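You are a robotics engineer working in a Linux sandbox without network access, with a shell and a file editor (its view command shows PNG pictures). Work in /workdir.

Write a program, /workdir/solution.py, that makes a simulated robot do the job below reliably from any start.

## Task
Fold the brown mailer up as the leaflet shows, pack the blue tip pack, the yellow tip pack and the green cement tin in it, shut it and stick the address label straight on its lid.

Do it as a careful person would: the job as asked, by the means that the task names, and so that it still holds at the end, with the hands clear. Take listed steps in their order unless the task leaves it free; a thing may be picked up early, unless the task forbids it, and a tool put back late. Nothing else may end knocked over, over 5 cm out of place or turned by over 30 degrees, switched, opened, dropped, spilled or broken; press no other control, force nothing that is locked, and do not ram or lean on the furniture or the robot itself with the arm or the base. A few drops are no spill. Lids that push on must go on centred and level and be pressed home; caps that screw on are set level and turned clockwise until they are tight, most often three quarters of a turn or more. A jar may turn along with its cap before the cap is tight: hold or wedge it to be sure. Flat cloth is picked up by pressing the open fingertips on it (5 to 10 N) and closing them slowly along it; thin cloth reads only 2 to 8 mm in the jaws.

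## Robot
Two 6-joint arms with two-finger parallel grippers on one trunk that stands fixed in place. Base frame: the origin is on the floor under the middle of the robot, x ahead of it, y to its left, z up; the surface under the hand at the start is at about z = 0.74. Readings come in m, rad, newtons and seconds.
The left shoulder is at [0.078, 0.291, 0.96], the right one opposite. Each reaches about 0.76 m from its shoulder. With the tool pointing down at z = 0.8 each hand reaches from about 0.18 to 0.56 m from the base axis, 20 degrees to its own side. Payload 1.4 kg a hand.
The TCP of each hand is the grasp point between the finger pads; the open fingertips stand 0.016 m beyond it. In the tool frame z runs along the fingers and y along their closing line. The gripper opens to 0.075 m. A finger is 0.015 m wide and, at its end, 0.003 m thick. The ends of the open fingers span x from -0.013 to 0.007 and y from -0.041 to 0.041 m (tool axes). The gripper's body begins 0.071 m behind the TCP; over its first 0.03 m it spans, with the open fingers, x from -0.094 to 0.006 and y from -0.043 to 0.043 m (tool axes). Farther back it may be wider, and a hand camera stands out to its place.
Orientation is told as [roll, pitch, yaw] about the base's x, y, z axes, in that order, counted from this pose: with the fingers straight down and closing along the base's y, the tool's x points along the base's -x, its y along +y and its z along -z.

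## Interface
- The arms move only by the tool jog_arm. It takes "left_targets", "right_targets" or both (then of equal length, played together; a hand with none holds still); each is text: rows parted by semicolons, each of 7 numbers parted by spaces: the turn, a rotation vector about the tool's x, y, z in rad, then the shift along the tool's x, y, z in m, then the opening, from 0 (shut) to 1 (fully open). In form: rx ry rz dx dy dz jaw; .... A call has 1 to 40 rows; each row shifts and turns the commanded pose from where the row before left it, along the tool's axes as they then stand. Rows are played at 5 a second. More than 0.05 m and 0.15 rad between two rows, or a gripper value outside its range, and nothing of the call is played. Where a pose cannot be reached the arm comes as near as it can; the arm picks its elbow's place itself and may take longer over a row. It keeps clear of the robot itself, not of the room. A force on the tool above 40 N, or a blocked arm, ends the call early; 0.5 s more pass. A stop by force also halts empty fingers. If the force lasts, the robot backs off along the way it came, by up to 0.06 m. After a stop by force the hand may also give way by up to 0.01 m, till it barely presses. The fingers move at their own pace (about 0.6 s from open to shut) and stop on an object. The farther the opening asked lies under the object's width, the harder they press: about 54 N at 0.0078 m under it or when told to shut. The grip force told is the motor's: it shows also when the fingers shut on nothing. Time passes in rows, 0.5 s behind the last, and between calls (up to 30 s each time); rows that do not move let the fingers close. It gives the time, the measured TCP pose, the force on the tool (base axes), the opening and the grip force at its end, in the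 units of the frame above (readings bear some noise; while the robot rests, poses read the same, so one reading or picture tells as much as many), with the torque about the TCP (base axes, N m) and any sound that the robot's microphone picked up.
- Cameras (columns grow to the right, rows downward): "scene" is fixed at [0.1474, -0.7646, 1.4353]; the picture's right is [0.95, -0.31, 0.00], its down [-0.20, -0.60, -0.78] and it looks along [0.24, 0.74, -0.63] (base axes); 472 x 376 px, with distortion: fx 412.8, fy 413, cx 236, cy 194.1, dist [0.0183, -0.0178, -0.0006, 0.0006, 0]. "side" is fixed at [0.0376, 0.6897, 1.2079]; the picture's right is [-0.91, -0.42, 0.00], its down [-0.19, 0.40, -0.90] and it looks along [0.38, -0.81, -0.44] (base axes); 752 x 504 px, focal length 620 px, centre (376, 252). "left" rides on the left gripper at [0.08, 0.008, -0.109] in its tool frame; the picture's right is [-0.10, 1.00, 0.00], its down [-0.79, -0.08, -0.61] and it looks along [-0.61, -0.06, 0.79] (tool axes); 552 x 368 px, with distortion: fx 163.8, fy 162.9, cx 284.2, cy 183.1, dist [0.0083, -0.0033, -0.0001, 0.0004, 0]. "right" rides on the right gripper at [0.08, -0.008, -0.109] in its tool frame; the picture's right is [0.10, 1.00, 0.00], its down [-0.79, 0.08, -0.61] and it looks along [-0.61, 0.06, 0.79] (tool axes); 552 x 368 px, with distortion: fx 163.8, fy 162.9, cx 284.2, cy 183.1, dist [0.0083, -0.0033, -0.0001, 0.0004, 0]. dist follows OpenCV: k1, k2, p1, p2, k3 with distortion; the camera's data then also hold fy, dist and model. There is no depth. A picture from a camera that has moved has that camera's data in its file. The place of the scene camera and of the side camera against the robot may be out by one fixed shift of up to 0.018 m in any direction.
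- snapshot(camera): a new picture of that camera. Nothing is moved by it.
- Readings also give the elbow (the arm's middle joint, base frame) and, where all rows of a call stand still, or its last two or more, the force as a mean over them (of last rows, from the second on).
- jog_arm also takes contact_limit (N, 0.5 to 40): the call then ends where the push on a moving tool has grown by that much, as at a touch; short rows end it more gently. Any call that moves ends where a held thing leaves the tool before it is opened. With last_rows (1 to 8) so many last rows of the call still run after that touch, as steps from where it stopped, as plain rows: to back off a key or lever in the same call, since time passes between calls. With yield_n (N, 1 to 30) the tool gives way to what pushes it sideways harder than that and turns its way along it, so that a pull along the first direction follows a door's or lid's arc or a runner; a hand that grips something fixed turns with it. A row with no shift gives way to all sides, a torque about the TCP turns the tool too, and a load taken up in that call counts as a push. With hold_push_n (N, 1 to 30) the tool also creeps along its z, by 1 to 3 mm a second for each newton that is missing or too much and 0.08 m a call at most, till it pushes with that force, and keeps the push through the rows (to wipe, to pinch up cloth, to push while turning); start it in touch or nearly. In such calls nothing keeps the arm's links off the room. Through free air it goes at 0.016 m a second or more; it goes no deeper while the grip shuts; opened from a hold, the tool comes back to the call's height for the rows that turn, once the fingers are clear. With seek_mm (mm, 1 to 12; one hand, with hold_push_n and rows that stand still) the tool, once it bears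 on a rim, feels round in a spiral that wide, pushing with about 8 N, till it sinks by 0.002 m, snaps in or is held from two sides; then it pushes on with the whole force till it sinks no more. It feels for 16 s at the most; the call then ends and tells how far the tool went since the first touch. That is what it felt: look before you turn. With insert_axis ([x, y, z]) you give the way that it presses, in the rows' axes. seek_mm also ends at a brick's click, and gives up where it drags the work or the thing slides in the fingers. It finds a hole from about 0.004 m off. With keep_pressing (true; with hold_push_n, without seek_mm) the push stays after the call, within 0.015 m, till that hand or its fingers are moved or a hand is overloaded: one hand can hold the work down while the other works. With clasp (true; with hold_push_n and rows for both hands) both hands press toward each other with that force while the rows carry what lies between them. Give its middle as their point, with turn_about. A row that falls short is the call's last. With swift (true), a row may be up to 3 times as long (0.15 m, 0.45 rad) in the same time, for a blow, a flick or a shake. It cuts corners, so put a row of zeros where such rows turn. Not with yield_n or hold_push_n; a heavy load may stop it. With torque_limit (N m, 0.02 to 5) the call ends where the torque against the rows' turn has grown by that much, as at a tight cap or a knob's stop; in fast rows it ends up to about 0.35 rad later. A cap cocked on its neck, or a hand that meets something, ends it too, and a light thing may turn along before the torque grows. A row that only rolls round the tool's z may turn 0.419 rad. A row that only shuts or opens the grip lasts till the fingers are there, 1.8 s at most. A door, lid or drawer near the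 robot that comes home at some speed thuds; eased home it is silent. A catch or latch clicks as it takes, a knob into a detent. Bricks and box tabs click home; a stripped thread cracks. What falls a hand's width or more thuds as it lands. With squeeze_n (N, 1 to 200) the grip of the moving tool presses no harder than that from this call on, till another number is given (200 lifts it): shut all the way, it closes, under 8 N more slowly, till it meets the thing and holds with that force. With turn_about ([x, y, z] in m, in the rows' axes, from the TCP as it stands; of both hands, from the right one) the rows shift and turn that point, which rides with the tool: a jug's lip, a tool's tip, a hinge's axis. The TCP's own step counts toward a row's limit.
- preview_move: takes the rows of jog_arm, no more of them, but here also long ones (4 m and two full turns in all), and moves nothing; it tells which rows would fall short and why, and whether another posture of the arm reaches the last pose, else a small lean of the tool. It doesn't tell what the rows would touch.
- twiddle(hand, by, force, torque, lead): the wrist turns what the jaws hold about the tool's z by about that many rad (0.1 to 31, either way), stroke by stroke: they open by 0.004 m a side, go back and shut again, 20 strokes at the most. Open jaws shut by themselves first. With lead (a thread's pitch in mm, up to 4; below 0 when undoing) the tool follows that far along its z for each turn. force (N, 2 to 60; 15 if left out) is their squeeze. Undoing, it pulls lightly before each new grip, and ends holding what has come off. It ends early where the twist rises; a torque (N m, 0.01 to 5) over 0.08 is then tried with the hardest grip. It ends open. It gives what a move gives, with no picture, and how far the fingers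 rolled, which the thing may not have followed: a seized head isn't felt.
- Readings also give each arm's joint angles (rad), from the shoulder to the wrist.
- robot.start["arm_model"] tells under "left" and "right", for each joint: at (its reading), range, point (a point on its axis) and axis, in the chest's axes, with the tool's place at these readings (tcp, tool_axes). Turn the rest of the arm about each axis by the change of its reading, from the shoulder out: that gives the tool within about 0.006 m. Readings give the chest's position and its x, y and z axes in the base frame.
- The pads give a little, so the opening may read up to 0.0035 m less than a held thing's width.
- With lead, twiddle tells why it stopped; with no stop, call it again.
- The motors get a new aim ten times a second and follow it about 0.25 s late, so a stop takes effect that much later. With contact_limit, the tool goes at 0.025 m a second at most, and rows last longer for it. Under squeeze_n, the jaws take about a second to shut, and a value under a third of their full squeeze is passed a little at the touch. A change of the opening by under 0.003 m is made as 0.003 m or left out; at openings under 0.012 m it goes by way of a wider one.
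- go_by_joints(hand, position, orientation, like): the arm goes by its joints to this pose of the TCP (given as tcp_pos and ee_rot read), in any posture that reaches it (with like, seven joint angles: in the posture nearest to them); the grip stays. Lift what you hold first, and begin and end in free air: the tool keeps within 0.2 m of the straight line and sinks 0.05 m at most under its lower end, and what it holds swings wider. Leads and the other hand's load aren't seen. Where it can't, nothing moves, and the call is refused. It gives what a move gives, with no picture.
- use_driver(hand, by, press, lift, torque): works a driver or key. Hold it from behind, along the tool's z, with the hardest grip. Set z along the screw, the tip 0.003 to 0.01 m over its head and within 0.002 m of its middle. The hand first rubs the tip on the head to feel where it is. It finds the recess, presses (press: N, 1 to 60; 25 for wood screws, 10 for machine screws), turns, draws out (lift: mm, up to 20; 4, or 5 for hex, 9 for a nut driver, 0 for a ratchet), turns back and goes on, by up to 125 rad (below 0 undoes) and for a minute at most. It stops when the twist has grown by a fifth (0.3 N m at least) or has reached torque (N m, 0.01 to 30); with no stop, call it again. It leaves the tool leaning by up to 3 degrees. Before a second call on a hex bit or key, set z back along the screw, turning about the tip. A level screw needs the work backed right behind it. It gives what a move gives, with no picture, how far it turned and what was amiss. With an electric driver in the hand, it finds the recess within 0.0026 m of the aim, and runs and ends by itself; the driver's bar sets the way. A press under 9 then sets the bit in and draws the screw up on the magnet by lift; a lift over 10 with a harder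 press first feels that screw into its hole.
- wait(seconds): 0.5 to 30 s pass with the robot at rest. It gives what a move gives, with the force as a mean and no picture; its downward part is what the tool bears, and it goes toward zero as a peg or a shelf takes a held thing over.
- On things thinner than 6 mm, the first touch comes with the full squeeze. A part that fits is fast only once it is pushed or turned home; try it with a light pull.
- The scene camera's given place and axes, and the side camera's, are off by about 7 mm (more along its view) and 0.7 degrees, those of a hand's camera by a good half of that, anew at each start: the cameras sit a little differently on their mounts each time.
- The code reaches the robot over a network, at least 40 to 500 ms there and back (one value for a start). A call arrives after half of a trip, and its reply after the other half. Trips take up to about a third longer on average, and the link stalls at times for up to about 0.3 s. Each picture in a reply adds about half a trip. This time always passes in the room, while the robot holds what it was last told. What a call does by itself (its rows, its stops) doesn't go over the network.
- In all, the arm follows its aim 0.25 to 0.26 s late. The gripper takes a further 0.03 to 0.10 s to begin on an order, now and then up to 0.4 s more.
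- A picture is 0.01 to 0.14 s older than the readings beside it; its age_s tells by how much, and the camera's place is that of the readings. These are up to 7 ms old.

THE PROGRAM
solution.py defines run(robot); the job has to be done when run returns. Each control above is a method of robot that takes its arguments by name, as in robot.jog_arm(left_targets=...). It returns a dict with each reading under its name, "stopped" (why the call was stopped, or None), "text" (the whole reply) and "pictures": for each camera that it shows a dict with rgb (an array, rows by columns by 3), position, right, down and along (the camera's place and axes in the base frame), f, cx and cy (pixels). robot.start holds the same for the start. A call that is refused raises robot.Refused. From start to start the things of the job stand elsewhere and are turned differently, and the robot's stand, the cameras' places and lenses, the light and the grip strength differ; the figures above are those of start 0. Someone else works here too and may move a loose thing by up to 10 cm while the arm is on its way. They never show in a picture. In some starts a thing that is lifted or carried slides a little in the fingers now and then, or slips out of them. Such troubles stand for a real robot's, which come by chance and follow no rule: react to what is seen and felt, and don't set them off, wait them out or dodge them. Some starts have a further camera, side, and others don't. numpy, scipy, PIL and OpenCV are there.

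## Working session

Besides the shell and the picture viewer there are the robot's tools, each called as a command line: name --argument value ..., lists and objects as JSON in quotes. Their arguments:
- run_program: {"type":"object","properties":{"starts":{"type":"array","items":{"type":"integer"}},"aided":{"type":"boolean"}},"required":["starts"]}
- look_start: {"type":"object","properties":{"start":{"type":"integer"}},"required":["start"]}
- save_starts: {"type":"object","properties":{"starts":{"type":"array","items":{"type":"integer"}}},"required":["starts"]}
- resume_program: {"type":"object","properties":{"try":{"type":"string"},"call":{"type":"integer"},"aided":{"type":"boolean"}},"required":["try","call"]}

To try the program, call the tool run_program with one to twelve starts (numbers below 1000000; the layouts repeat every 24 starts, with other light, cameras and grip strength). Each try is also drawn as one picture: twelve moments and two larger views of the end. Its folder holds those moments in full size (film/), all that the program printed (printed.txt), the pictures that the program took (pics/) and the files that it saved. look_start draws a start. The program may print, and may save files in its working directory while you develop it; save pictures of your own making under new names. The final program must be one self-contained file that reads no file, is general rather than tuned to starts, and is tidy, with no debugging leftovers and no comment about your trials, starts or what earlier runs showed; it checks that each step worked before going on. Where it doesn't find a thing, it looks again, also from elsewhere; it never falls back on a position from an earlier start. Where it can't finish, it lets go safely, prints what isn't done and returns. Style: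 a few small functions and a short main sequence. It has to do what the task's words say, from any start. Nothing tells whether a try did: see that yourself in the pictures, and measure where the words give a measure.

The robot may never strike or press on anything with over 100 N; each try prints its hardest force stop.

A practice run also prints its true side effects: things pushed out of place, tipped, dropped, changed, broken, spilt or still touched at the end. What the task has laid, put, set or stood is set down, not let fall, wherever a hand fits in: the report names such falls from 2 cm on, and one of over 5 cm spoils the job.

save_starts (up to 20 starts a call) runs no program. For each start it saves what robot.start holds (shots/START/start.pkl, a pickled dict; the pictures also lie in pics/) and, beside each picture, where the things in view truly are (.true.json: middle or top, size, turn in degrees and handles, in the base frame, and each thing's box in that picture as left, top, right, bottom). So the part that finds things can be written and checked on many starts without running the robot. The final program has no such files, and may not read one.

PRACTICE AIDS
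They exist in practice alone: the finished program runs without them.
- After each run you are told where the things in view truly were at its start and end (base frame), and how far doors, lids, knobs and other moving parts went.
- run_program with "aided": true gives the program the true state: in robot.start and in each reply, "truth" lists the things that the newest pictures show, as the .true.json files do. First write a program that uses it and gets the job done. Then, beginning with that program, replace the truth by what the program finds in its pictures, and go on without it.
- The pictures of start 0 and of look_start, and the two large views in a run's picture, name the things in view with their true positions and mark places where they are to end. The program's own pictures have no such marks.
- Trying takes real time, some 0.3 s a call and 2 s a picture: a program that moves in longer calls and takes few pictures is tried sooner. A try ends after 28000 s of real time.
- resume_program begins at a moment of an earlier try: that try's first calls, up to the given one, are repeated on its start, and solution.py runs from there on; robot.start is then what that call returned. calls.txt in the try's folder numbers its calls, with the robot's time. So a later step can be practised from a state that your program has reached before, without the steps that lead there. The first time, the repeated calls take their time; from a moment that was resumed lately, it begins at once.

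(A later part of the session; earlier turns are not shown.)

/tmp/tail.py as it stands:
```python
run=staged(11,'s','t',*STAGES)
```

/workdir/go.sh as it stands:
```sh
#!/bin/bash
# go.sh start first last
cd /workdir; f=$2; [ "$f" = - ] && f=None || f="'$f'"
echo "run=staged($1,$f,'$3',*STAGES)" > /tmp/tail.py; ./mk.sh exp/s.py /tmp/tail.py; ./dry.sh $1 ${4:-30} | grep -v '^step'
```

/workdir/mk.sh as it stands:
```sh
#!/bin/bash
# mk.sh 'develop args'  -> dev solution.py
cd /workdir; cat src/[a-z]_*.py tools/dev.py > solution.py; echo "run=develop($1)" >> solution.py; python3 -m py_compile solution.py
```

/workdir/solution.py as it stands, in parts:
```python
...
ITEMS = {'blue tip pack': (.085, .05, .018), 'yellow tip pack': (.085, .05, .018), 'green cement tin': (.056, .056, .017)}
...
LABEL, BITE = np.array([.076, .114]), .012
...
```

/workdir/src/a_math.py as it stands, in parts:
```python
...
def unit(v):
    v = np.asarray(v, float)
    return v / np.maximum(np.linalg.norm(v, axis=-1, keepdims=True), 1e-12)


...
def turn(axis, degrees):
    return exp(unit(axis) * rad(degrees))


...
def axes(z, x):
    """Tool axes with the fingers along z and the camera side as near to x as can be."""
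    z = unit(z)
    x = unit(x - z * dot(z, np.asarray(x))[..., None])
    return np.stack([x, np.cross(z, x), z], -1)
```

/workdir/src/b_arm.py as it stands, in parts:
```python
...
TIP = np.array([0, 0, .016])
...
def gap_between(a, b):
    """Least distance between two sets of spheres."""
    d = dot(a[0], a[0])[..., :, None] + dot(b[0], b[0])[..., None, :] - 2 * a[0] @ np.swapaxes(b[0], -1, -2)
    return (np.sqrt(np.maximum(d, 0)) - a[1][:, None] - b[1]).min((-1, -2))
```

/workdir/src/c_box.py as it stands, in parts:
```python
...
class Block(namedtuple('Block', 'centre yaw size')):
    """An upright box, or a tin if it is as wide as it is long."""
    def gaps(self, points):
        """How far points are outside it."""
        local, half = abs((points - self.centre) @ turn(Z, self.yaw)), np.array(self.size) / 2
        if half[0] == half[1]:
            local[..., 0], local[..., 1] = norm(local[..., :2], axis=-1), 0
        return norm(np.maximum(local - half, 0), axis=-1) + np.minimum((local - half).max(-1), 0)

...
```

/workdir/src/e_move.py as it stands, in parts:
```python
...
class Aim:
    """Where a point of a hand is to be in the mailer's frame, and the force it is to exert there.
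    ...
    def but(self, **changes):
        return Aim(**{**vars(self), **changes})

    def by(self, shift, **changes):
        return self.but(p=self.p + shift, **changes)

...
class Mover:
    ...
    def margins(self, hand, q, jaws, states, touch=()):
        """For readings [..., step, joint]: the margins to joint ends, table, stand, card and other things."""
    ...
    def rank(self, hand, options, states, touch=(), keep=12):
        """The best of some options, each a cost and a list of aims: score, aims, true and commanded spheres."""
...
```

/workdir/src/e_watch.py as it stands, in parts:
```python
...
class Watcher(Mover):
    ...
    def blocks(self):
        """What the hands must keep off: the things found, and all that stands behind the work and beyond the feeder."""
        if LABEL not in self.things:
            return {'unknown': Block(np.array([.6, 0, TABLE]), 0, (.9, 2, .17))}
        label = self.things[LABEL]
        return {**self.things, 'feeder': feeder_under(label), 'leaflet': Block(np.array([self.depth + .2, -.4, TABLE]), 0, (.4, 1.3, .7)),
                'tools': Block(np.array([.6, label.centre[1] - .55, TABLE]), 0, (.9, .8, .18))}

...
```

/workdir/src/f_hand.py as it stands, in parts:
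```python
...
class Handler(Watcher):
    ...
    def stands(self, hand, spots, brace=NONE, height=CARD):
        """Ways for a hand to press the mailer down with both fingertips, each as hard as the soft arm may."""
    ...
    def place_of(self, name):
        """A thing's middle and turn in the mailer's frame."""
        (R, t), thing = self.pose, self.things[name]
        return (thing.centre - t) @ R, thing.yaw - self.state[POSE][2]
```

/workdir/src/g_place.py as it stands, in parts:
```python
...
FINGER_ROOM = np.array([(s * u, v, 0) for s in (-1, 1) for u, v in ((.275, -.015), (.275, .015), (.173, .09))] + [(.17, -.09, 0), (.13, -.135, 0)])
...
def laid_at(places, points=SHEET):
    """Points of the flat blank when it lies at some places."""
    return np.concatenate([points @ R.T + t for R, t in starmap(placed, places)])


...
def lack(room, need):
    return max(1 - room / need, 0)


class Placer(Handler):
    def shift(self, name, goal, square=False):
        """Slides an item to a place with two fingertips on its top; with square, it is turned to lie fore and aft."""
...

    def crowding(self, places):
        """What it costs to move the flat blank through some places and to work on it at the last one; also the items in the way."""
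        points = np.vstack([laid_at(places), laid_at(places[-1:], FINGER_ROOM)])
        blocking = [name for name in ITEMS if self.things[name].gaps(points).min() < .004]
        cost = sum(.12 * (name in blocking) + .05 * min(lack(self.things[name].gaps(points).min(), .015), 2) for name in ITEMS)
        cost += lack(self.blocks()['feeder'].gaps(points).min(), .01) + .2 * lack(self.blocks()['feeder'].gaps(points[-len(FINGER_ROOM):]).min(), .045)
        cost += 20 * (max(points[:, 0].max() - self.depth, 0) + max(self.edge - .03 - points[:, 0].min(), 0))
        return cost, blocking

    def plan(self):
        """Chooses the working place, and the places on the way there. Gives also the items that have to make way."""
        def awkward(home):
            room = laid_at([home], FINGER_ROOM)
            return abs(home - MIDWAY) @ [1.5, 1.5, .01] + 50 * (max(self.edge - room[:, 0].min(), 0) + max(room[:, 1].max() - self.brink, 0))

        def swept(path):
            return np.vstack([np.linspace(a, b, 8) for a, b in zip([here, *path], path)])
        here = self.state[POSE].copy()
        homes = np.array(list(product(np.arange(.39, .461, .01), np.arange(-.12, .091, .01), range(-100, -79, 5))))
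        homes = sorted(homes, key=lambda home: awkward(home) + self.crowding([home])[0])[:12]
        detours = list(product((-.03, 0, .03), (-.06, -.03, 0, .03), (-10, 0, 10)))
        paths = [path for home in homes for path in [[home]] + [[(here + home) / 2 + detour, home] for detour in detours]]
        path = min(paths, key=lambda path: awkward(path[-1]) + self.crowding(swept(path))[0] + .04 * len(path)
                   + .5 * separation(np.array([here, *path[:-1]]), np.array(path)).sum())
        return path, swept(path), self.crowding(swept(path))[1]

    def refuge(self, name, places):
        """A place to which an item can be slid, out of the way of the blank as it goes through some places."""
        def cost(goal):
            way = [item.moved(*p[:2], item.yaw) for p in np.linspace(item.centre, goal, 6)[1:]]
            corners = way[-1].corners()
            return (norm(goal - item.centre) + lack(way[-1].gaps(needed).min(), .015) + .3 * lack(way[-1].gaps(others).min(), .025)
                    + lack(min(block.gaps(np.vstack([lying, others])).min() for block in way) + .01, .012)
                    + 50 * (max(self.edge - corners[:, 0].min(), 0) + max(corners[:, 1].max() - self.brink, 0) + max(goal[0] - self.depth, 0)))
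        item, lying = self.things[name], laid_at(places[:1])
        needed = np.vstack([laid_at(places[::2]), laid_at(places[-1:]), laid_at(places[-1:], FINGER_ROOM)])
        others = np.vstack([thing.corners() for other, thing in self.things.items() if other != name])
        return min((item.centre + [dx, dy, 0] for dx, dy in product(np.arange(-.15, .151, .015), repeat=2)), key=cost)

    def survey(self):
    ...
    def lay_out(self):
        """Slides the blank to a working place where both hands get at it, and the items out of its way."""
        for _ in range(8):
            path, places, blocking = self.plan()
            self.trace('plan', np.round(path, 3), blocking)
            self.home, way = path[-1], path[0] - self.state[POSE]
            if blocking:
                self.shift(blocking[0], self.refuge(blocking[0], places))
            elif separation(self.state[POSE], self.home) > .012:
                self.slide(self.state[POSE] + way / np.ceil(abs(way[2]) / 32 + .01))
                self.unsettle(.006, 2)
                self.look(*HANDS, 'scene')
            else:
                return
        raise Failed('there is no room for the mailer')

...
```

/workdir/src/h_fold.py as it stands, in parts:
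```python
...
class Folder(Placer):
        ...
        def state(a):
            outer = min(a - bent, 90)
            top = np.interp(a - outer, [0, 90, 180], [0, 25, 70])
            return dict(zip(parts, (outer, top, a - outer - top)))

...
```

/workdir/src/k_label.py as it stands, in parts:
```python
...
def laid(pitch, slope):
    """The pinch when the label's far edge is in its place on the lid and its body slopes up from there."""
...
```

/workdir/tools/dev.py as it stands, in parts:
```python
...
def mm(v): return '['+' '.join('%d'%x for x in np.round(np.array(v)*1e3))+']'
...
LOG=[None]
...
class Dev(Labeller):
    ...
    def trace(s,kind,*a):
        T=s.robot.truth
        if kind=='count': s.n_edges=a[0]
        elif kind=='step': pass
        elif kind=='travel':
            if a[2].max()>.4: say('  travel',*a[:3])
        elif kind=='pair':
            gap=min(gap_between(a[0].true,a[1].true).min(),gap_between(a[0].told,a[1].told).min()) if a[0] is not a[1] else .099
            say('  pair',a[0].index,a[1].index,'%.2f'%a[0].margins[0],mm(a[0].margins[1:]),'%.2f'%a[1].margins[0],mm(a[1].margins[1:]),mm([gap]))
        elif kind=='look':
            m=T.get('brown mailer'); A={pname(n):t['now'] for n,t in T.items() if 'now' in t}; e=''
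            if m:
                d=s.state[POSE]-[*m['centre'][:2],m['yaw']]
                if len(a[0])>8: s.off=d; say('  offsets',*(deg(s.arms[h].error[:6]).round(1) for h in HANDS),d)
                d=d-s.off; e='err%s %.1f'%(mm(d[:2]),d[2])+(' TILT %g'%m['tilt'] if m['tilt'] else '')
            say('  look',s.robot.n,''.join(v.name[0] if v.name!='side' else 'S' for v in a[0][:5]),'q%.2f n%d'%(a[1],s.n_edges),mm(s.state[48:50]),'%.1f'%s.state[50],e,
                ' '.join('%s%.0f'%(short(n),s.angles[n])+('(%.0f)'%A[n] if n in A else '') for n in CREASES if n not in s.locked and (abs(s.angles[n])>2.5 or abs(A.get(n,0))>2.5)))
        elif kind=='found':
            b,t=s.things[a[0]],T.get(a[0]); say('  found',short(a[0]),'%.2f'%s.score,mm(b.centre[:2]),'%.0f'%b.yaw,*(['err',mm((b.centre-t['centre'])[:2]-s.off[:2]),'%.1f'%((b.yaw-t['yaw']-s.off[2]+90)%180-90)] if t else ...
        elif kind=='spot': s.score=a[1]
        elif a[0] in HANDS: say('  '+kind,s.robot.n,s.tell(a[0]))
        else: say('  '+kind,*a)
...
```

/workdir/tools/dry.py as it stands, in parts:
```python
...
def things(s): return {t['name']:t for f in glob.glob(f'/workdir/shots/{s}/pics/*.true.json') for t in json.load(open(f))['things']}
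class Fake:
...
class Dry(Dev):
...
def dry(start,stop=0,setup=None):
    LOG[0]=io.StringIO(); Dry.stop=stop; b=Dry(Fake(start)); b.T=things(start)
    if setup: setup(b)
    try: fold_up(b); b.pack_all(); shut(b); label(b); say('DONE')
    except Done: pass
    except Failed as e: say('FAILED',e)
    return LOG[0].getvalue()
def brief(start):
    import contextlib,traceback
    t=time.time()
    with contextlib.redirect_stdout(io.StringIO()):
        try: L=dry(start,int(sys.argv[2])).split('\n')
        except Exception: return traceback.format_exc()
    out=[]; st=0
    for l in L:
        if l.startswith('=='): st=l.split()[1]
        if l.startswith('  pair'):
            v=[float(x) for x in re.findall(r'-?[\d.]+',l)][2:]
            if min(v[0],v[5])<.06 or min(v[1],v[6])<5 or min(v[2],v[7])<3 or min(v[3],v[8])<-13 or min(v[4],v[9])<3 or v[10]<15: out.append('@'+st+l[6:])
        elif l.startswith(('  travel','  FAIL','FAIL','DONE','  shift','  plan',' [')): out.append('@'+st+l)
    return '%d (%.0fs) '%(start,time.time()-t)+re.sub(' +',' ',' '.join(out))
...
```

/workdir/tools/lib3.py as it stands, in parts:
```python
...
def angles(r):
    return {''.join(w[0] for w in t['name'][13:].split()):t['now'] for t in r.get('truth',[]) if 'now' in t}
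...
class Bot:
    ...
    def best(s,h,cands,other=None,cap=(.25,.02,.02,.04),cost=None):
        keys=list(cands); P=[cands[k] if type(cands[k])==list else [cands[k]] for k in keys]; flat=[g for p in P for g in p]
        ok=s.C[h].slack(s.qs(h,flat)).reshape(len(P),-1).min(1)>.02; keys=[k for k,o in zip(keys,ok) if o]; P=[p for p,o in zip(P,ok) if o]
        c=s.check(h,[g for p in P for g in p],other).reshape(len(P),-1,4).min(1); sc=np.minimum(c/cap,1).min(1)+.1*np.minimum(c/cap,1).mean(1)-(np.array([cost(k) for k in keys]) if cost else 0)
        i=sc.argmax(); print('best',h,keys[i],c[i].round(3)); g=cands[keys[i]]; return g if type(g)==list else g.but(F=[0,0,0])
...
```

```bash
cd /workdir && sed -i "s/        elif a\[0\] in HANDS: say/        elif kind=='plan': say('  plan',*('%.3f,%.3f,%.0f'%tuple(p) for p in a[0]),*map(short,a[1]))\n        elif a[0] in HANDS: say/" tools/dev.py && sed -i "s/return traceback.format_exc()/return traceback.format_exc()[-250:]/" tools/dry.py && cat > dry.sh <<'E'
#!/bin/bash
export OMP_NUM_THREADS=1 OPENBLAS_NUM_THREADS=1; cd /workdir; timeout 575 python3 tools/dry.py "$1" ${2:-0} 2>&1 | awk '!s[$0]++' | cut -c1-600 | head -40
E
chmod +x dry.sh; rm -f go.sh; ./dry.sh 'range(24)' 3
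```

```text
0 (40s) @3 plan 0.360,-0.042,-62 0.390,-0.000,-90 btp ytp @3 shift blue tip pack [248 186 749] [218 246 749] @3 plan 0.360,-0.042,-72 0.390,-0.000,-90 ytp @3 shift yellow tip pack [379 224 749] [379 224 749] @3 plan 0.360,-0.042,-72 0.390,-0.000,-90 ytp @3 shift yellow tip pack [379 224 749] [379 224 749] @3 plan 0.360,-0.042,-72 0.390,-0.000,-90 ytp @3 shift yellow tip pack [379 224 749] [379 224 749] @3 plan 0.360,-0.042,-72 0.390,-0.000,-90 ytp @3 shift yellow tip pack [379 224 749] [379 224 749] @3 plan 0.360,-0.042,-72 0.390,-0.000,-90 ytp @3 shift yellow tip pack [379 224 749] [379 224 7
1 (16s) @3 plan 0.390,-0.080,-90 btp @3 shift blue tip pack [465 61 749] [495 196 749] @3 plan 0.390,-0.080,-90 @3 plan 0.390,-0.080,-90
2 (10s) @3 plan 0.390,-0.080,-90 @3 plan 0.390,-0.080,-90
3 (8s) @3 plan 0.410,-0.100,-90 @3 plan 0.410,-0.100,-90
4 (8s) @3 plan 0.400,0.010,-90 @3 plan 0.400,0.010,-90
5 (20s) @3 plan 0.376,-0.044,-112 0.390,-0.050,-90 ytp @3 shift yellow tip pack [422 225 749] [272 240 749] @3 plan 0.376,-0.044,-112 0.390,-0.050,-90 @3 plan 0.365,-0.046,-122 0.390,-0.050,-90 @3 plan 0.390,-0.050,-90 @3 plan 0.390,-0.050,-90
6 (8s) @3 plan 0.430,-0.030,-90 @3 plan 0.430,-0.030,-90
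7 (8s) @3 plan 0.450,-0.010,-90 @3 plan 0.450,-0.010,-90
8 (21s) @3 plan 0.389,-0.078,-100 0.410,-0.000,-90 btp @3 shift blue tip pack [388 217 749] [538 232 749] @3 plan 0.389,-0.078,-100 0.410,-0.000,-90 @3 plan 0.410,-0.000,-90 @3 plan 0.410,-0.000,-90
9 (16s) @3 plan 0.450,-0.090,-90 btp @3 shift blue tip pack [392 171 749] [362 186 749] @3 plan 0.450,-0.090,-90 @3 plan 0.450,-0.090,-90
10 (11s) @3 plan 0.390,-0.030,-90 @3 plan 0.390,-0.030,-90
11 (11s) @3 plan 0.420,-0.030,-90 @3 plan 0.420,-0.030,-90
12 (9s) @3 plan 0.430,-0.100,-90 @3 plan 0.430,-0.100,-90
13 (17s) @3 plan 0.362,-0.034,-74 0.390,-0.020,-90 @3 plan 0.390,-0.020,-90 @3 plan 0.390,-0.020,-90
14 (16s) @3 plan 0.361,0.031,-78 0.390,0.030,-90 @3 plan 0.390,0.030,-90 @3 plan 0.390,0.030,-90
15 (12s) @3 plan 0.390,-0.000,-80 @3 plan 0.390,-0.000,-80
16 (16s) @3 plan 0.390,0.090,-90 ytp @3 shift yellow tip pack [534 247 749] [534 292 749] @3 plan 0.390,0.090,-90 @3 plan 0.390,0.090,-90
17 (10s) @3 plan 0.430,-0.000,-90 @3 plan 0.430,-0.000,-90
18 (5s) @3 plan 0.440,0.030,-90
19 (10s) @3 plan 0.390,-0.040,-90 @3 plan 0.390,-0.040,-90
20 (11s) @3 plan 0.390,-0.010,-90 @3 plan 0.390,-0.010,-90
21 (9s) @3 plan 0.390,-0.040,-90 @3 plan 0.390,-0.040,-90
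22 (16s) @3 plan 0.390,-0.050,-90 ytp @3 shift yellow tip pack [461 235 749] [491 250 749] @3 plan 0.390,-0.050,-90 @3 plan 0.390,-0.050,-90
23 (11s) @3 plan 0.430,-0.050,-90 @3 plan 0.430,-0.050,-90
```

```bash
cd /workdir && cat > tools/ed.py <<'E'
def sub(f,a,b,n=1):
    f='/workdir/'+f; s=open(f).read(); assert a in s,(f,a); open(f,'w').write(s.replace(a,b) if n==0 else s.replace(a,b,n))
def between(f,a,b,new):
    f='/workdir/'+f; s=open(f).read(); i=s.index(a); j=s.index(b,i) if b else len(s); open(f,'w').write(s[:i]+new+s[j:])
E
PYTHONPATH=tools python3 - <<'E'
from ed import *
between('src/g_place.py','    def crowding(','    def plan(','''    def crowding(self, places):
        """What it costs to move the flat blank through some places and to work on it at the last one; also the items in the way."""
        points = np.vstack([laid_at(places), laid_at(places[-1:], FINGER_ROOM)])
        room, feeder = {name: self.things[name].gaps(points).min() for name in ITEMS}, self.blocks()['feeder'].gaps(points)
        blocking = [name for name in ITEMS if room[name] < .003 and name not in self.stuck]
        cost = sum(.3 if name in blocking else .04 * lack(room[name], .015) + 40 * max(-room[name], 0) for name in ITEMS)
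        cost += lack(feeder.min(), .01) + .2 * lack(feeder[-len(FINGER_ROOM):].min(), .045)
        cost += 20 * (max(points[:, 0].max() - self.depth, 0) + max(self.edge - .03 - points[:, 0].min(), 0))
        return cost, blocking

''')
sub('src/g_place.py',"        return min((item.centre + [dx, dy, 0] for dx, dy in product(np.arange(-.15, .151, .015), repeat=2)), key=cost)\n",
"        goal = min((item.centre + [dx, dy, 0] for dx, dy in product(np.arange(-.15, .151, .015), repeat=2)), key=cost)\n        return goal if cost(goal) < .7 else None\n")
sub('src/g_place.py',"as it goes through some places.","as it goes through some places, or None.")
sub('src/g_place.py',"""        for _ in range(8):
""","""        self.stuck = set()
        for _ in range(10):
""")
sub('src/g_place.py',"""            if blocking:
                self.shift(blocking[0], self.refuge(blocking[0], places))
""","""            goal = self.refuge(blocking[0], places) if blocking else None
            if goal is not None:
                self.shift(blocking[0], goal)
            elif blocking:
                self.stuck.add(blocking[0])
""")
E
./dry.sh '(0,5,8,9,16,22)' 3;  ./dry.sh 'range(12)'
```

```text
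0 (16s) @3 plan 0.390,-0.102,-72 0.390,-0.000,-90 ytp @3 shift yellow tip pack [379 224 749] [259 224 749] @3 6 6 0.55 [45 14 1000 0] 0.55 [45 14 1000 0] [99] @3 plan 0.390,-0.102,-72 0.390,-0.000,-90 @3 plan 0.390,-0.111,-72 0.390,-0.010,-90 @3 plan 0.390,-0.010,-90 @3 plan 0.390,-0.010,-90
5 (18s) @3 plan 0.376,-0.044,-112 0.390,-0.050,-90 ytp @3 shift yellow tip pack [422 225 749] [272 240 749] @3 plan 0.376,-0.044,-112 0.390,-0.050,-90 @3 plan 0.365,-0.046,-122 0.390,-0.050,-90 @3 plan 0.390,-0.050,-90 @3 plan 0.390,-0.050,-90
8 (6s) @3 plan 0.420,-0.070,-95 @3 plan 0.420,-0.070,-95
9 (9s) @3 plan 0.454,-0.154,-86 0.460,-0.110,-90 @3 plan 0.460,-0.120,-90 @3 plan 0.460,-0.120,-90
16 (10s) @3 plan 0.390,0.090,-90 ytp @3 shift yellow tip pack [534 247 749] [534 292 749] @3 plan 0.390,0.090,-90 @3 plan 0.390,0.090,-90
22 (10s) @3 plan 0.390,-0.050,-90 ytp @3 shift yellow tip pack [461 235 749] [491 250 749] @3 plan 0.390,-0.050,-90 @3 plan 0.390,-0.050,-90
0 (39s) @3 plan 0.390,-0.102,-72 0.390,-0.000,-90 ytp @3 shift yellow tip pack [379 224 749] [259 224 749] @3 6 6 0.55 [45 14 1000 0] 0.55 [45 14 1000 0] [99] @3 plan 0.390,-0.102,-72 0.390,-0.000,-90 @3 plan 0.390,-0.111,-72 0.390,-0.010,-90 @3 plan 0.390,-0.010,-90 @3 plan 0.390,-0.010,-90 @8 0 83 0.35 [29 202 46 71] 0.98 [25 203 13 135] [13] @13 3 3 0.17 [29 2 81 -8] 0.17 [29 2 81 -8] [99] @13 shift blue tip pack [248 186 749] [370 195 740] @13 6 6 0.58 [45 13 29 0] 0.58 [45 13 29 0] [99] @20DONE
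1 (33s) @3 plan 0.390,-0.070,-90 btp @3 shift blue tip pack [465 61 749] [510 196 749] @3 plan 0.390,-0.070,-90 @3 plan 0.390,-0.070,-90 @7 8 766 0.32 [30 182 47 47] 0.98 [24 256 62 119] [-2] @13 4 4 0.03 [27 -27 116 178] 0.03 [27 -27 116 178] [99] @13 shift yellow tip pack [243 206 749] [370 135 740] @19 FAILED 313 the right hand cannot reach
2 (33s) @3 plan 0.390,-0.080,-90 @3 plan 0.390,-0.080,-90 @7 8 784 0.21 [30 182 47 63] 0.98 [24 255 62 25] [-3] @11 7 0 0.72 [-8 99 -7 121] 0.46 [239 123 112 217] [215] @11 5 0 0.51 [37 77 5 100] 0.75 [-8 99 -7 149] [67] @20DONE
3 (23s) @3 plan 0.410,-0.100,-90 @3 plan 0.410,-0.090,-90 @7 10 282 0.44 [29 181 21 26] 1.09 [25 173 18 165] [-2] @11 7 0 0.48 [-8 119 -7 80] 0.46 [239 123 112 213] [201] @11 5 0 0.55 [37 97 5 137] 0.76 [-8 119 -7 96] [67] @13 FAILED 246 the left hand cannot reach
4 (28s) @3 plan 0.400,0.010,-90 @3 plan 0.400,0.010,-90 @7 7 349 0.19 [29 212 46 51] 0.91 [24 269 59 111] [14] @8 2 81 0.64 [30 192 47 101] 0.38 [25 202 18 72] [7] @20DONE
5 (37s) @3 plan 0.376,-0.044,-112 0.390,-0.050,-90 ytp @3 shift yellow tip pack [422 225 749] [272 240 749] @3 plan 0.376,-0.044,-112 0.390,-0.050,-90 @3 plan 0.365,-0.046,-122 0.390,-0.050,-90 @3 plan 0.390,-0.050,-90 @3 plan 0.390,-0.050,-90 @7 8 731 0.49 [30 182 47 66] 0.98 [24 257 62 118] [-4] @14 9 9 0.52 [27 -7 64 165] 0.52 [27 -7 64 165] [99] @14 shift blue tip pack [289 188 749] [370 155 740] @19 FAILED 326 the right hand cannot reach
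6 (26s) @3 plan 0.430,-0.030,-90 @3 plan 0.430,-0.030,-90 @11 7 0 0.63 [-8 139 -7 92] 0.46 [239 123 126 211] [272] @11 5 0 0.54 [36 117 5 108] 0.63 [-8 139 -7 92] [68] @14 shift yellow tip pack [643 233 749] [410 175 740] @15 shift green cement tin [710 117 748] [410 175 740] @20DONE
7 (29s) @3 plan 0.450,-0.010,-90 @3 plan 0.450,-0.010,-90 @7 10 355 0.68 [29 221 21 45] 0.98 [24 218 12 175] [13] @11 7 0 0.61 [-8 159 -7 88] 0.46 [239 123 137 253] [298] @11 5 0 0.42 [36 137 5 140] 0.61 [-8 159 -7 116] [68] @15 shift blue tip pack [739 276 749] [430 195 740] @19 0 0 0.05 [59 189 231 21] 0.05 [59 189 231 21] [99] @20DONE
8 (22s) @3 plan 0.420,-0.070,-95 @3 plan 0.420,-0.070,-95 @7 12 676 0.93 [27 179 -4 63] 0.96 [24 280 62 20] [-5] @11 7 0 0.49 [-8 138 -7 113] 0.46 [239 123 116 195] [237] @11 5 0 0.63 [37 100 5 99] 0.69 [-8 138 -7 113] [68] @13 FAILED 242 the left hand cannot reach
9 (23s) @3 plan 0.454,-0.154,-86 0.460,-0.110,-90 @3 plan 0.460,-0.120,-90 @3 plan 0.460,-0.120,-90 @7 12 384 0.29 [27 215 -4 48] 0.87 [23 317 54 48] [6] @11 9 0 0.28 [-35 153 -21 113] 0.46 [239 123 119 289] [202] @11 5 0 0.54 [36 147 5 119] 0.56 [-35 153 -14 115] [67] @13 FAILED 248 the left hand cannot reach
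10 (29s) @3 plan 0.390,-0.030,-90 @3 plan 0.390,-0.030,-90 @7 8 407 0.62 [30 182 47 99] 0.51 [26 244 58 45] [5] @8 4 547 1.11 [29 161 21 -2] 0.38 [25 191 13 114] [13] @20DONE
11 (29s) @3 plan 0.420,-0.030,-90 @3 plan 0.420,-0.030,-90 @11 7 0 0.62 [-8 129 -7 127] 0.46 [239 123 126 242] [270] @11 5 0 0.58 [36 107 5 143] 0.62 [-8 129 -7 131] [68] @20DONE
```

```bash
cd /workdir && ./dry.sh 'range(12,24)'
```

```text
12 (23s) @3 plan 0.430,-0.100,-90 @3 plan 0.430,-0.100,-90 @7 10 413 0.19 [29 201 21 108] 0.80 [26 227 51 87] [3] @11 7 0 0.24 [-8 139 -8 156] 0.46 [239 123 112 257] [206] @11 5 0 0.63 [37 117 5 98] 0.79 [-8 139 -8 156] [67] @13 FAILED 242 the left hand cannot reach
13 (32s) @3 plan 0.362,-0.029,-74 0.390,-0.010,-90 @3 plan 0.390,-0.010,-90 @3 plan 0.390,-0.010,-90 @8 0 83 0.36 [29 202 46 71] 0.98 [25 203 13 71] [13] @15 shift yellow tip pack [682 186 749] [370 195 740] @20DONE
14 (33s) @3 plan 0.361,0.031,-78 0.390,0.030,-90 @3 plan 0.390,0.030,-90 @3 plan 0.390,0.030,-90 @7 7 547 0.44 [29 202 46 77] 0.91 [24 259 59 35] [14] @8 2 86 0.62 [30 182 47 -4] 0.38 [25 193 19 113] [9] @15 shift green cement tin [760 339 748] [370 235 740] @20DONE
15 (19s) @3 plan 0.390,-0.000,-80 @3 plan 0.390,-0.000,-80 @8 2 192 0.60 [27 197 35 90] 1.21 [24 217 20 56] [6] @8 2 87 0.63 [30 190 47 72] 0.98 [25 194 18 44] [5] @11 1 0 0.02 [44 98 3 76] 0.46 [239 123 131 154] [281] @11 FAILED 186 the left hand cannot reach
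16 (35s) @3 plan 0.390,0.090,-90 ytp @3 shift yellow tip pack [534 247 749] [534 292 749] @3 plan 0.390,0.090,-90 @3 plan 0.390,0.090,-90 @8 2 196 0.11 [27 182 35 107] 0.98 [24 256 26 52] [14] @8 2 86 0.04 [30 182 47 73] 0.37 [26 196 22 45] [10] @11 4 0 0.41 [89 151 4 118] 0.93 [33 64 -12 162] [12] @14 shift yellow tip pack [534 292 749] [370 295 740] @20DONE
17 (29s) @3 plan 0.430,-0.000,-90 @3 plan 0.430,-0.000,-90 @11 7 0 0.55 [-8 139 -7 144] 0.46 [239 123 142 211] [302] @11 5 0 0.49 [36 117 5 134] 0.55 [-8 139 -7 144] [69] @15 shift yellow tip pack [746 346 749] [410 205 740] @20DONE
18 (30s) @3 plan 0.440,0.030,-90 @9 6 330 0.65 [40 101 36 -1] 0.98 [25 201 13 127] [74] @20DONE
19 (31s) @3 plan 0.390,-0.030,-90 @3 plan 0.390,-0.030,-90 @7 8 686 0.62 [30 182 47 24] 0.97 [24 258 63 118] [-5] @15 7 7 0.40 [30 305 30 2] 0.40 [30 305 30 2] [99] @15 shift yellow tip pack [639 159 749] [370 175 740] @20DONE
20 (28s) @3 plan 0.390,-0.010,-90 @3 plan 0.390,-0.010,-90 @7 7 228 0.18 [29 202 46 48] 0.98 [25 203 31 82] [3] @8 0 83 0.36 [29 202 46 24] 0.98 [25 203 13 80] [13] @13 5 5 0.25 [32 -32 127 102] 0.25 [32 -32 127 102] [99] @13 shift blue tip pack [292 292 749] [370 195 740] @20DONE
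21 (29s) @3 plan 0.390,-0.040,-90 @3 plan 0.390,-0.040,-90 @7 8 706 0.55 [30 182 47 63] 0.98 [24 258 63 118] [-4] @19 FAILED 310 the right hand cannot reach
22 (30s) @3 plan 0.390,-0.050,-90 ytp @3 shift yellow tip pack [461 235 749] [491 250 749] @3 plan 0.390,-0.050,-90 @3 plan 0.390,-0.050,-90 @7 8 731 0.49 [30 182 47 20] 0.98 [24 257 62 28] [-4] @13 9 9 0.14 [27 -3 120 120] 0.14 [27 -3 120 120] [99] @13 shift blue tip pack [281 234 749] [370 155 740] @20DONE
23 (26s) @3 plan 0.430,-0.050,-90 @3 plan 0.430,-0.050,-90 @7 10 379 0.63 [29 201 21 52] 1.16 [23 244 54 99] [5] @11 7 0 0.61 [-8 139 -7 115] 0.46 [239 123 118 227] [253] @11 5 0 0.57 [36 117 5 103] 0.69 [-8 139 -7 130] [68] @19 FAILED 314 the right hand cannot reach
```

```bash
cd /workdir && cat > /tmp/d.py <<'E'
exec(open('/workdir/tools/dry.py').read().split("def brief")[0])
LOG[0]=io.StringIO()
b=Dry(Fake(11)); b.state[POSE]=MIDWAY; b.angles.update(dict.fromkeys(CREASES,90.))
def sl(yaw,pitch,flip,skew): return turn(Z,yaw)@turn(U,-pitch)@turn(Z,skew)@axes(V,U*flip)
for s in range(24):
    t=things(s)[LABEL]; b.things={LABEL:Block(np.array(t['centre']),t['yaw'],SIZES[LABEL])}; centre,yaw=b.place_of(LABEL); out=''
    for flip,skew in product((1,-1),(0,)):
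        ok=[]
        for pitch in range(20,71,5):
            R=sl(yaw,pitch,flip,skew); way=turn(Z,yaw)@V; e=centre-way*.057
            aims=[Aim(e-.025*way+Z*.03,R,.03),Aim(e-.025*way-Z*.008,R,.03),Aim(e+.01*way,R,.03),Aim(e+.035*way+Z*.1,R,0)]
            try:
                o=b.rank('right',[(0,aims)],[{}],[LABEL,'feeder'])[0]
                if o.grade>.3: ok.append(pitch)
            except Failed: pass
        out+=' | %d %s'%(flip,'%d-%d'%(ok[0],ok[-1]) if ok else '--')
    print(s,np.round(t['centre'][:2],2),round(t['yaw']),out)
for x in (.38,.41,.44):
  for y in (0,-.04):
    b.state[POSE]=x,y,-90; out=''
    for flip in (1,-1):
      for pitch in (22,30,40):
        aims=[a.but(R=sl(0,pitch,flip,0)) for a in (laid(pitch,0),laid(pitch,0).by(-V*.045),laid(pitch,40).by(Z*.03))]
        try: o=b.rank('right',[(0,aims)],[{}],['lid','front','tuck'])[0]; out+=' | %d %d %.2f %s'%(flip,pitch,o.margins[0],mm(o.margins[1:4]))
        except Failed: out+=' | --'
    print(x,y,out)
E
python3 /tmp/d.py 2>&1 | tail -32
```

```text
0 [ 0.3  -0.39] -101  | 1 -- | -1 --
1 [ 0.36 -0.48] -68  | 1 -- | -1 45-70
2 [ 0.51 -0.36] -84  | 1 30-70 | -1 20-70
3 [ 0.45 -0.47] -85  | 1 -- | -1 25-70
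4 [ 0.34 -0.37] -90  | 1 65-70 | -1 60-70
5 [ 0.27 -0.39] -78  | 1 -- | -1 --
6 [ 0.55 -0.33] -113  | 1 20-70 | -1 25-70
7 [ 0.62 -0.38] -65  | 1 -- | -1 50-65
8 [ 0.48 -0.37] -121  | 1 20-70 | -1 30-70
9 [ 0.58 -0.43] -115  | 1 20-70 | -1 20-70
10 [ 0.55 -0.28] -105  | 1 20-70 | -1 25-70
11 [ 0.54 -0.37] -99  | 1 25-70 | -1 25-70
12 [ 0.57 -0.38] -115  | 1 20-70 | -1 25-70
13 [ 0.55 -0.37] -109  | 1 20-70 | -1 25-70
14 [ 0.6 -0.2] -81  | 1 20-70 | -1 20-70
15 [ 0.28 -0.3 ] -68  | 1 -- | -1 --
16 [ 0.39 -0.27] -78  | 1 55-70 | -1 50-70
17 [ 0.54 -0.33] -97  | 1 25-70 | -1 25-70
18 [ 0.47 -0.32] -78  | 1 35-70 | -1 25-70
19 [ 0.52 -0.43] -83  | 1 25-70 | -1 20-70
20 [ 0.54 -0.31] -99  | 1 25-70 | -1 25-70
21 [ 0.27 -0.39] -87  | 1 -- | -1 --
22 [ 0.49 -0.34] -86  | 1 30-70 | -1 25-70
23 [ 0.57 -0.35] -58  | 1 -- | -1 55-70
0.38 0  | 1 22 0.40 [73 -12 40] | 1 30 0.54 [89 5 43] | 1 40 0.72 [99 14 40] | -- | -- | --
0.38 -0.04  | 1 22 0.41 [73 -12 40] | 1 30 0.55 [89 5 43] | 1 40 0.73 [99 14 40] | -- | -- | --
0.41 0  | 1 22 0.44 [71 -1 40] | 1 30 0.57 [89 16 43] | 1 40 0.75 [99 30 40] | -- | -- | --
0.41 -0.04  | 1 22 0.46 [68 -1 40] | 1 30 0.59 [89 16 43] | 1 40 0.74 [99 30 40] | -- | -- | --
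0.44 0  | 1 22 0.49 [66 9 40] | 1 30 0.61 [89 20 43] | 1 40 0.78 [99 44 40] | -- | -- | --
0.44 -0.04  | 1 22 0.52 [64 9 40] | 1 30 0.64 [89 20 43] | 1 40 0.78 [99 44 40] | -- | -- | --
```

```bash
cd /workdir && cat > /tmp/d.py <<'E'
exec(open('/workdir/tools/dry.py').read().split("def brief")[0])
LOG[0]=io.StringIO()
b=Dry(Fake(11)); b.state[POSE]=MIDWAY; b.angles.update(dict.fromkeys(CREASES,90.))
def sl(yaw,pitch,flip,skew): return turn(Z,yaw)@turn(U,-pitch)@turn(Z,skew)@axes(V,U*flip)
for s in (0,1,3,4,5,7,15,16,21,23):
    t=things(s)[LABEL]; b.things={LABEL:Block(np.array(t['centre']),t['yaw'],SIZES[LABEL])}; centre,yaw=b.place_of(LABEL); out=''
    for flip,skew in product((1,),(-60,-40,-20,0,20,40)):
        ok=[]; best=None
        for pitch in range(20,81,5):
            R=sl(yaw,pitch,flip,skew); way=turn(Z,yaw)@V; e=centre-way*.057; back=unit(R[:,2]*[1,1,0])
            aims=[Aim(e-.02*back+Z*.03,R,.03),Aim(e-.02*back-Z*.008,R,.03),Aim(e+.01*way,R,.03),Aim(e+.035*way+Z*.1,R,0)]
            try:
                o=b.rank('right',[(0,aims)],[{}],[LABEL,'feeder'])[0]
                if o.grade>.3: ok.append(pitch)
                if best is None or o.grade>best.grade: best=o
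            except Failed: pass
        out+=' | %d %s'%(skew,'%d-%d'%(ok[0],ok[-1]) if ok else '--' if best is None else mm(best.margins[[0,2]]))
    print(s,np.round(t['centre'][:2],2),round(t['yaw']),out)
for x in (.41,):
    b.state[POSE]=x,0,-90
    for flip in (1,-1):
      for skew in (-60,-40,-20,20,40,60):
       out=''
       for pitch in (25,35,45):
        aims=[a.but(R=sl(0,pitch,flip,skew)) for a in (laid(pitch,0),laid(pitch,0).by(-V*.045),laid(pitch,40).by(Z*.03))]
        try: o=b.rank('right',[(0,aims)],[{}],['lid','front','tuck'])[0]; out+=' | %d %.2f %s'%(pitch,o.margins[0],mm(o.margins[1:4]))
        except Failed: out+=' | --'
       print(flip,skew,out)
E
python3 /tmp/d.py 2>&1 | tail -32
```

```text
0 [ 0.3  -0.39] -101  | -60 40-80 | -40 55-80 | -20 70-80 | 0 75-80 | 20 -- | 40 --
1 [ 0.36 -0.48] -68  | -60 -- | -40 -- | -20 -- | 0 -- | 20 -- | 40 --
3 [ 0.45 -0.47] -85  | -60 35-80 | -40 35-80 | -20 35-80 | 0 [42 -5] | 20 -- | 40 --
4 [ 0.34 -0.37] -90  | -60 30-80 | -40 45-80 | -20 60-80 | 0 65-80 | 20 -- | 40 --
5 [ 0.27 -0.39] -78  | -60 [247 -32] | -40 [72 -39] | -20 [33 -22] | 0 -- | 20 -- | 40 --
7 [ 0.62 -0.38] -65  | -60 40-65 | -40 20-80 | -20 20-50 | 0 [27 178] | 20 -- | 40 --
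15 [ 0.28 -0.3 ] -68  | -60 [451 -41] | -40 [255 -43] | -20 [127 -22] | 0 [62 -7] | 20 -- | 40 --
16 [ 0.39 -0.27] -78  | -60 30-55 | -40 40-80 | -20 45-80 | 0 55-80 | 20 60-80 | 40 --
21 [ 0.27 -0.39] -87  | -60 [422 -21] | -40 [215 -23] | -20 [107 -22] | 0 -- | 20 -- | 40 --
23 [ 0.57 -0.35] -58  | -60 40-55 | -40 30-55 | -20 25-35 | 0 -- | 20 -- | 40 --
1 -60  | -- | -- | --
1 -40  | -- | -- | --
1 -20  | 25 0.38 [65 4 19] | 35 0.54 [80 19 13] | 45 0.49 [93 38 18]
1 20  | 25 0.44 [69 3 49] | 35 0.50 [94 20 51] | 45 0.59 [102 34 55]
1 40  | -- | 35 0.25 [87 18 32] | 45 0.32 [98 30 33]
1 60  | -- | -- | 45 0.21 [64 35 20]
-1 -60  | -- | -- | --
-1 -40  | -- | -- | --
-1 -20  | -- | -- | --
-1 20  | 25 0.05 [53 4 13] | -- | --
-1 40  | -- | 35 0.07 [54 30 -2] | 45 0.05 [66 45 3]
-1 60  | -- | -- | 45 0.10 [31 58 -12]
```

View /workdir/shots/21/pics/000_side.png

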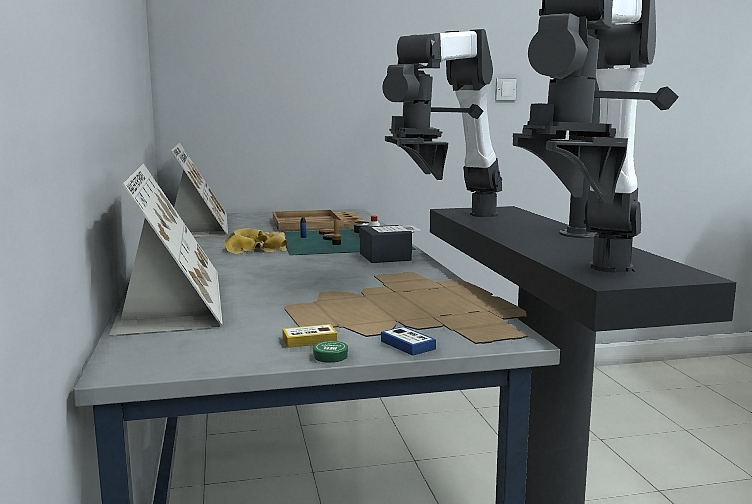

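```bash
cd /workdir && cat > /tmp/d.py <<'E'
exec(open('/workdir/tools/dry.py').read().split("def brief")[0])
LOG[0]=io.StringIO()
b=Dry(Fake(11)); b.state[POSE]=MIDWAY; b.angles.update(dict.fromkeys(CREASES,90.))
def sl(yaw,pitch,flip,skew=0): return turn(Z,yaw)@turn(U,-pitch)@turn(Z,skew)@axes(V,U*flip)
for s in (0,1,3,4,5,7,15,16,21,23):
    t=things(s)[LABEL]; b.things={LABEL:Block(np.array(t['centre']),t['yaw'],SIZES[LABEL])}; centre,yaw=b.place_of(LABEL); out=''
    for flip in (1,-1):
        out+=' |'
        for pitch in (35,50,65,72,78,84):
            R=sl(yaw,pitch,flip); way=turn(Z,yaw)@V; e=centre-way*.057; f=-np.sign(R[2,1]); A=lambda p,j:Aim(p,R,j,point=TIP-.012*Z,finger=f)
            aims=[A(e-.01*way+Z*.03,.04),A(e-.01*way-Z*.008,.04),A(e+.01*way+Z*.02,0),A(e+.035*way+Z*.1,0)]
            try: o=b.rank('right',[(0,aims)],[{}],[LABEL,'feeder'])[0]; out+=' %d:%.2f,%.0f'%(pitch,o.margins[0],o.margins[2]*1e3)
            except Failed: pass
    print(s,np.round(t['centre'][:2],2),round(t['yaw']),out)
b.things[LABEL]=Block(np.array([.5,-.4,.815]),-90,SIZES[LABEL])
for x,y,yaw in product((.41,.44),(0,-.06),(-70,-55,-40)):
    b.state[POSE]=x,y,yaw; out=''; pins=b.rank('left',b.stands('left',[(0,(LABEL_AT,.03))],height=LID),[{}],['lid'],keep=60)
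    for pitch in (25,35,45):
        aims=[a.but(R=sl(0,pitch,-1)) for a in (laid(pitch,0),laid(pitch,0).by(-V*.045),laid(pitch,40).by(Z*.03))]
        try:
            o=b.rank('right',[(0,aims)],[{}],['lid','front','tuck'])[0]; g=max(min(gap_between(o.true,p.true).min(),gap_between(o.told,p.told).min()) for p in pins if p.grade>.5); out+=' | %d %.2f %s %.0f'%(pitch,o.margins[0],mm(o.margins[1:4]),g*1e3)
        except Failed: out+=' | --'
    print(x,y,yaw,out)
E
python3 /tmp/d.py 2>&1 | tail -32
```

```text
0 [ 0.3  -0.39] -101  | 65:0.11,9 72:0.22,16 78:0.31,24 84:0.41,32 | 65:0.20,-3 72:0.30,3 78:0.39,9 84:0.47,15
1 [ 0.36 -0.48] -68  | | 35:0.59,22 50:0.80,43 65:0.65,55 72:0.58,60 78:0.51,72 84:0.44,84
3 [ 0.45 -0.47] -85  | 84:0.00,167 | 35:0.64,56 50:0.81,89 65:0.82,130 72:0.67,150 78:0.53,167 84:0.40,175
4 [ 0.34 -0.37] -90  | 65:0.19,40 72:0.31,49 78:0.36,57 84:0.37,65 | 50:0.13,22 65:0.33,40 72:0.43,49 78:0.52,57 84:0.57,65
5 [ 0.27 -0.39] -78  | | 35:0.33,-35 50:0.33,-20 65:0.38,-8 72:0.43,-4 78:0.47,-0 84:0.52,2
7 [ 0.62 -0.38] -65  | | 35:0.84,251 50:0.82,274 65:0.27,300
15 [ 0.28 -0.3 ] -68  | 65:0.02,-8 72:0.10,-4 78:0.15,-0 84:0.19,2 | 35:0.10,-22 50:0.13,-13 65:0.23,-3 72:0.29,3 78:0.35,9 84:0.41,14
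16 [ 0.39 -0.27] -78  | 50:0.10,46 65:0.36,75 72:0.49,88 78:0.49,95 84:0.49,103 | 50:0.20,57 65:0.44,85 72:0.56,100 78:0.66,112 84:0.57,121
21 [ 0.27 -0.39] -87  | 78:0.05,-1 84:0.09,2 | 35:0.16,-35 50:0.19,-20 65:0.28,-8 72:0.34,-4 78:0.40,-0 84:0.46,2
23 [ 0.57 -0.35] -58  | | 35:0.76,205 50:0.94,226 65:0.56,251 72:0.36,264 78:0.16,274
0.41 0 -70  | 25 0.14 [65 10 31] 13 | 35 0.20 [95 33 28] 10 | 45 0.17 [103 53 36] 8
0.41 0 -55  | 25 0.06 [64 11 31] 15 | 35 0.23 [95 33 28] 13 | 45 0.38 [103 53 36] 10
0.41 0 -40  | 25 0.31 [66 35 31] 21 | 35 0.39 [95 44 28] 19 | 45 0.54 [103 55 36] 16
0.41 -0.06 -70  | -- | 35 0.06 [95 33 28] 12 | 45 0.22 [103 53 36] 10
0.41 -0.06 -55  | -- | 35 0.14 [95 33 28] 14 | 45 0.29 [103 53 36] 12
0.41 -0.06 -40  | 25 0.28 [68 35 31] 24 | 35 0.37 [95 44 28] 21 | 45 0.50 [103 55 36] 19
0.44 0 -70  | 25 0.20 [65 22 31] 12 | 35 0.26 [95 43 28] 10 | 45 0.23 [103 59 36] 7
0.44 0 -55  | 25 0.18 [64 41 31] 15 | 35 0.34 [95 52 28] 12 | 45 0.49 [103 65 36] 9
0.44 0 -40  | 25 0.43 [66 65 31] 20 | 35 0.52 [95 74 28] 18 | 45 0.66 [103 85 36] 15
0.44 -0.06 -70  | -- | 35 0.16 [95 43 28] 12 | 45 0.31 [103 59 36] 10
0.44 -0.06 -55  | 25 0.15 [65 41 31] 16 | 35 0.26 [95 52 28] 13 | 45 0.41 [103 65 36] 11
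0.44 -0.06 -40  | 25 0.41 [68 65 31] 23 | 35 0.50 [95 74 28] 20 | 45 0.62 [103 85 36] 18
```

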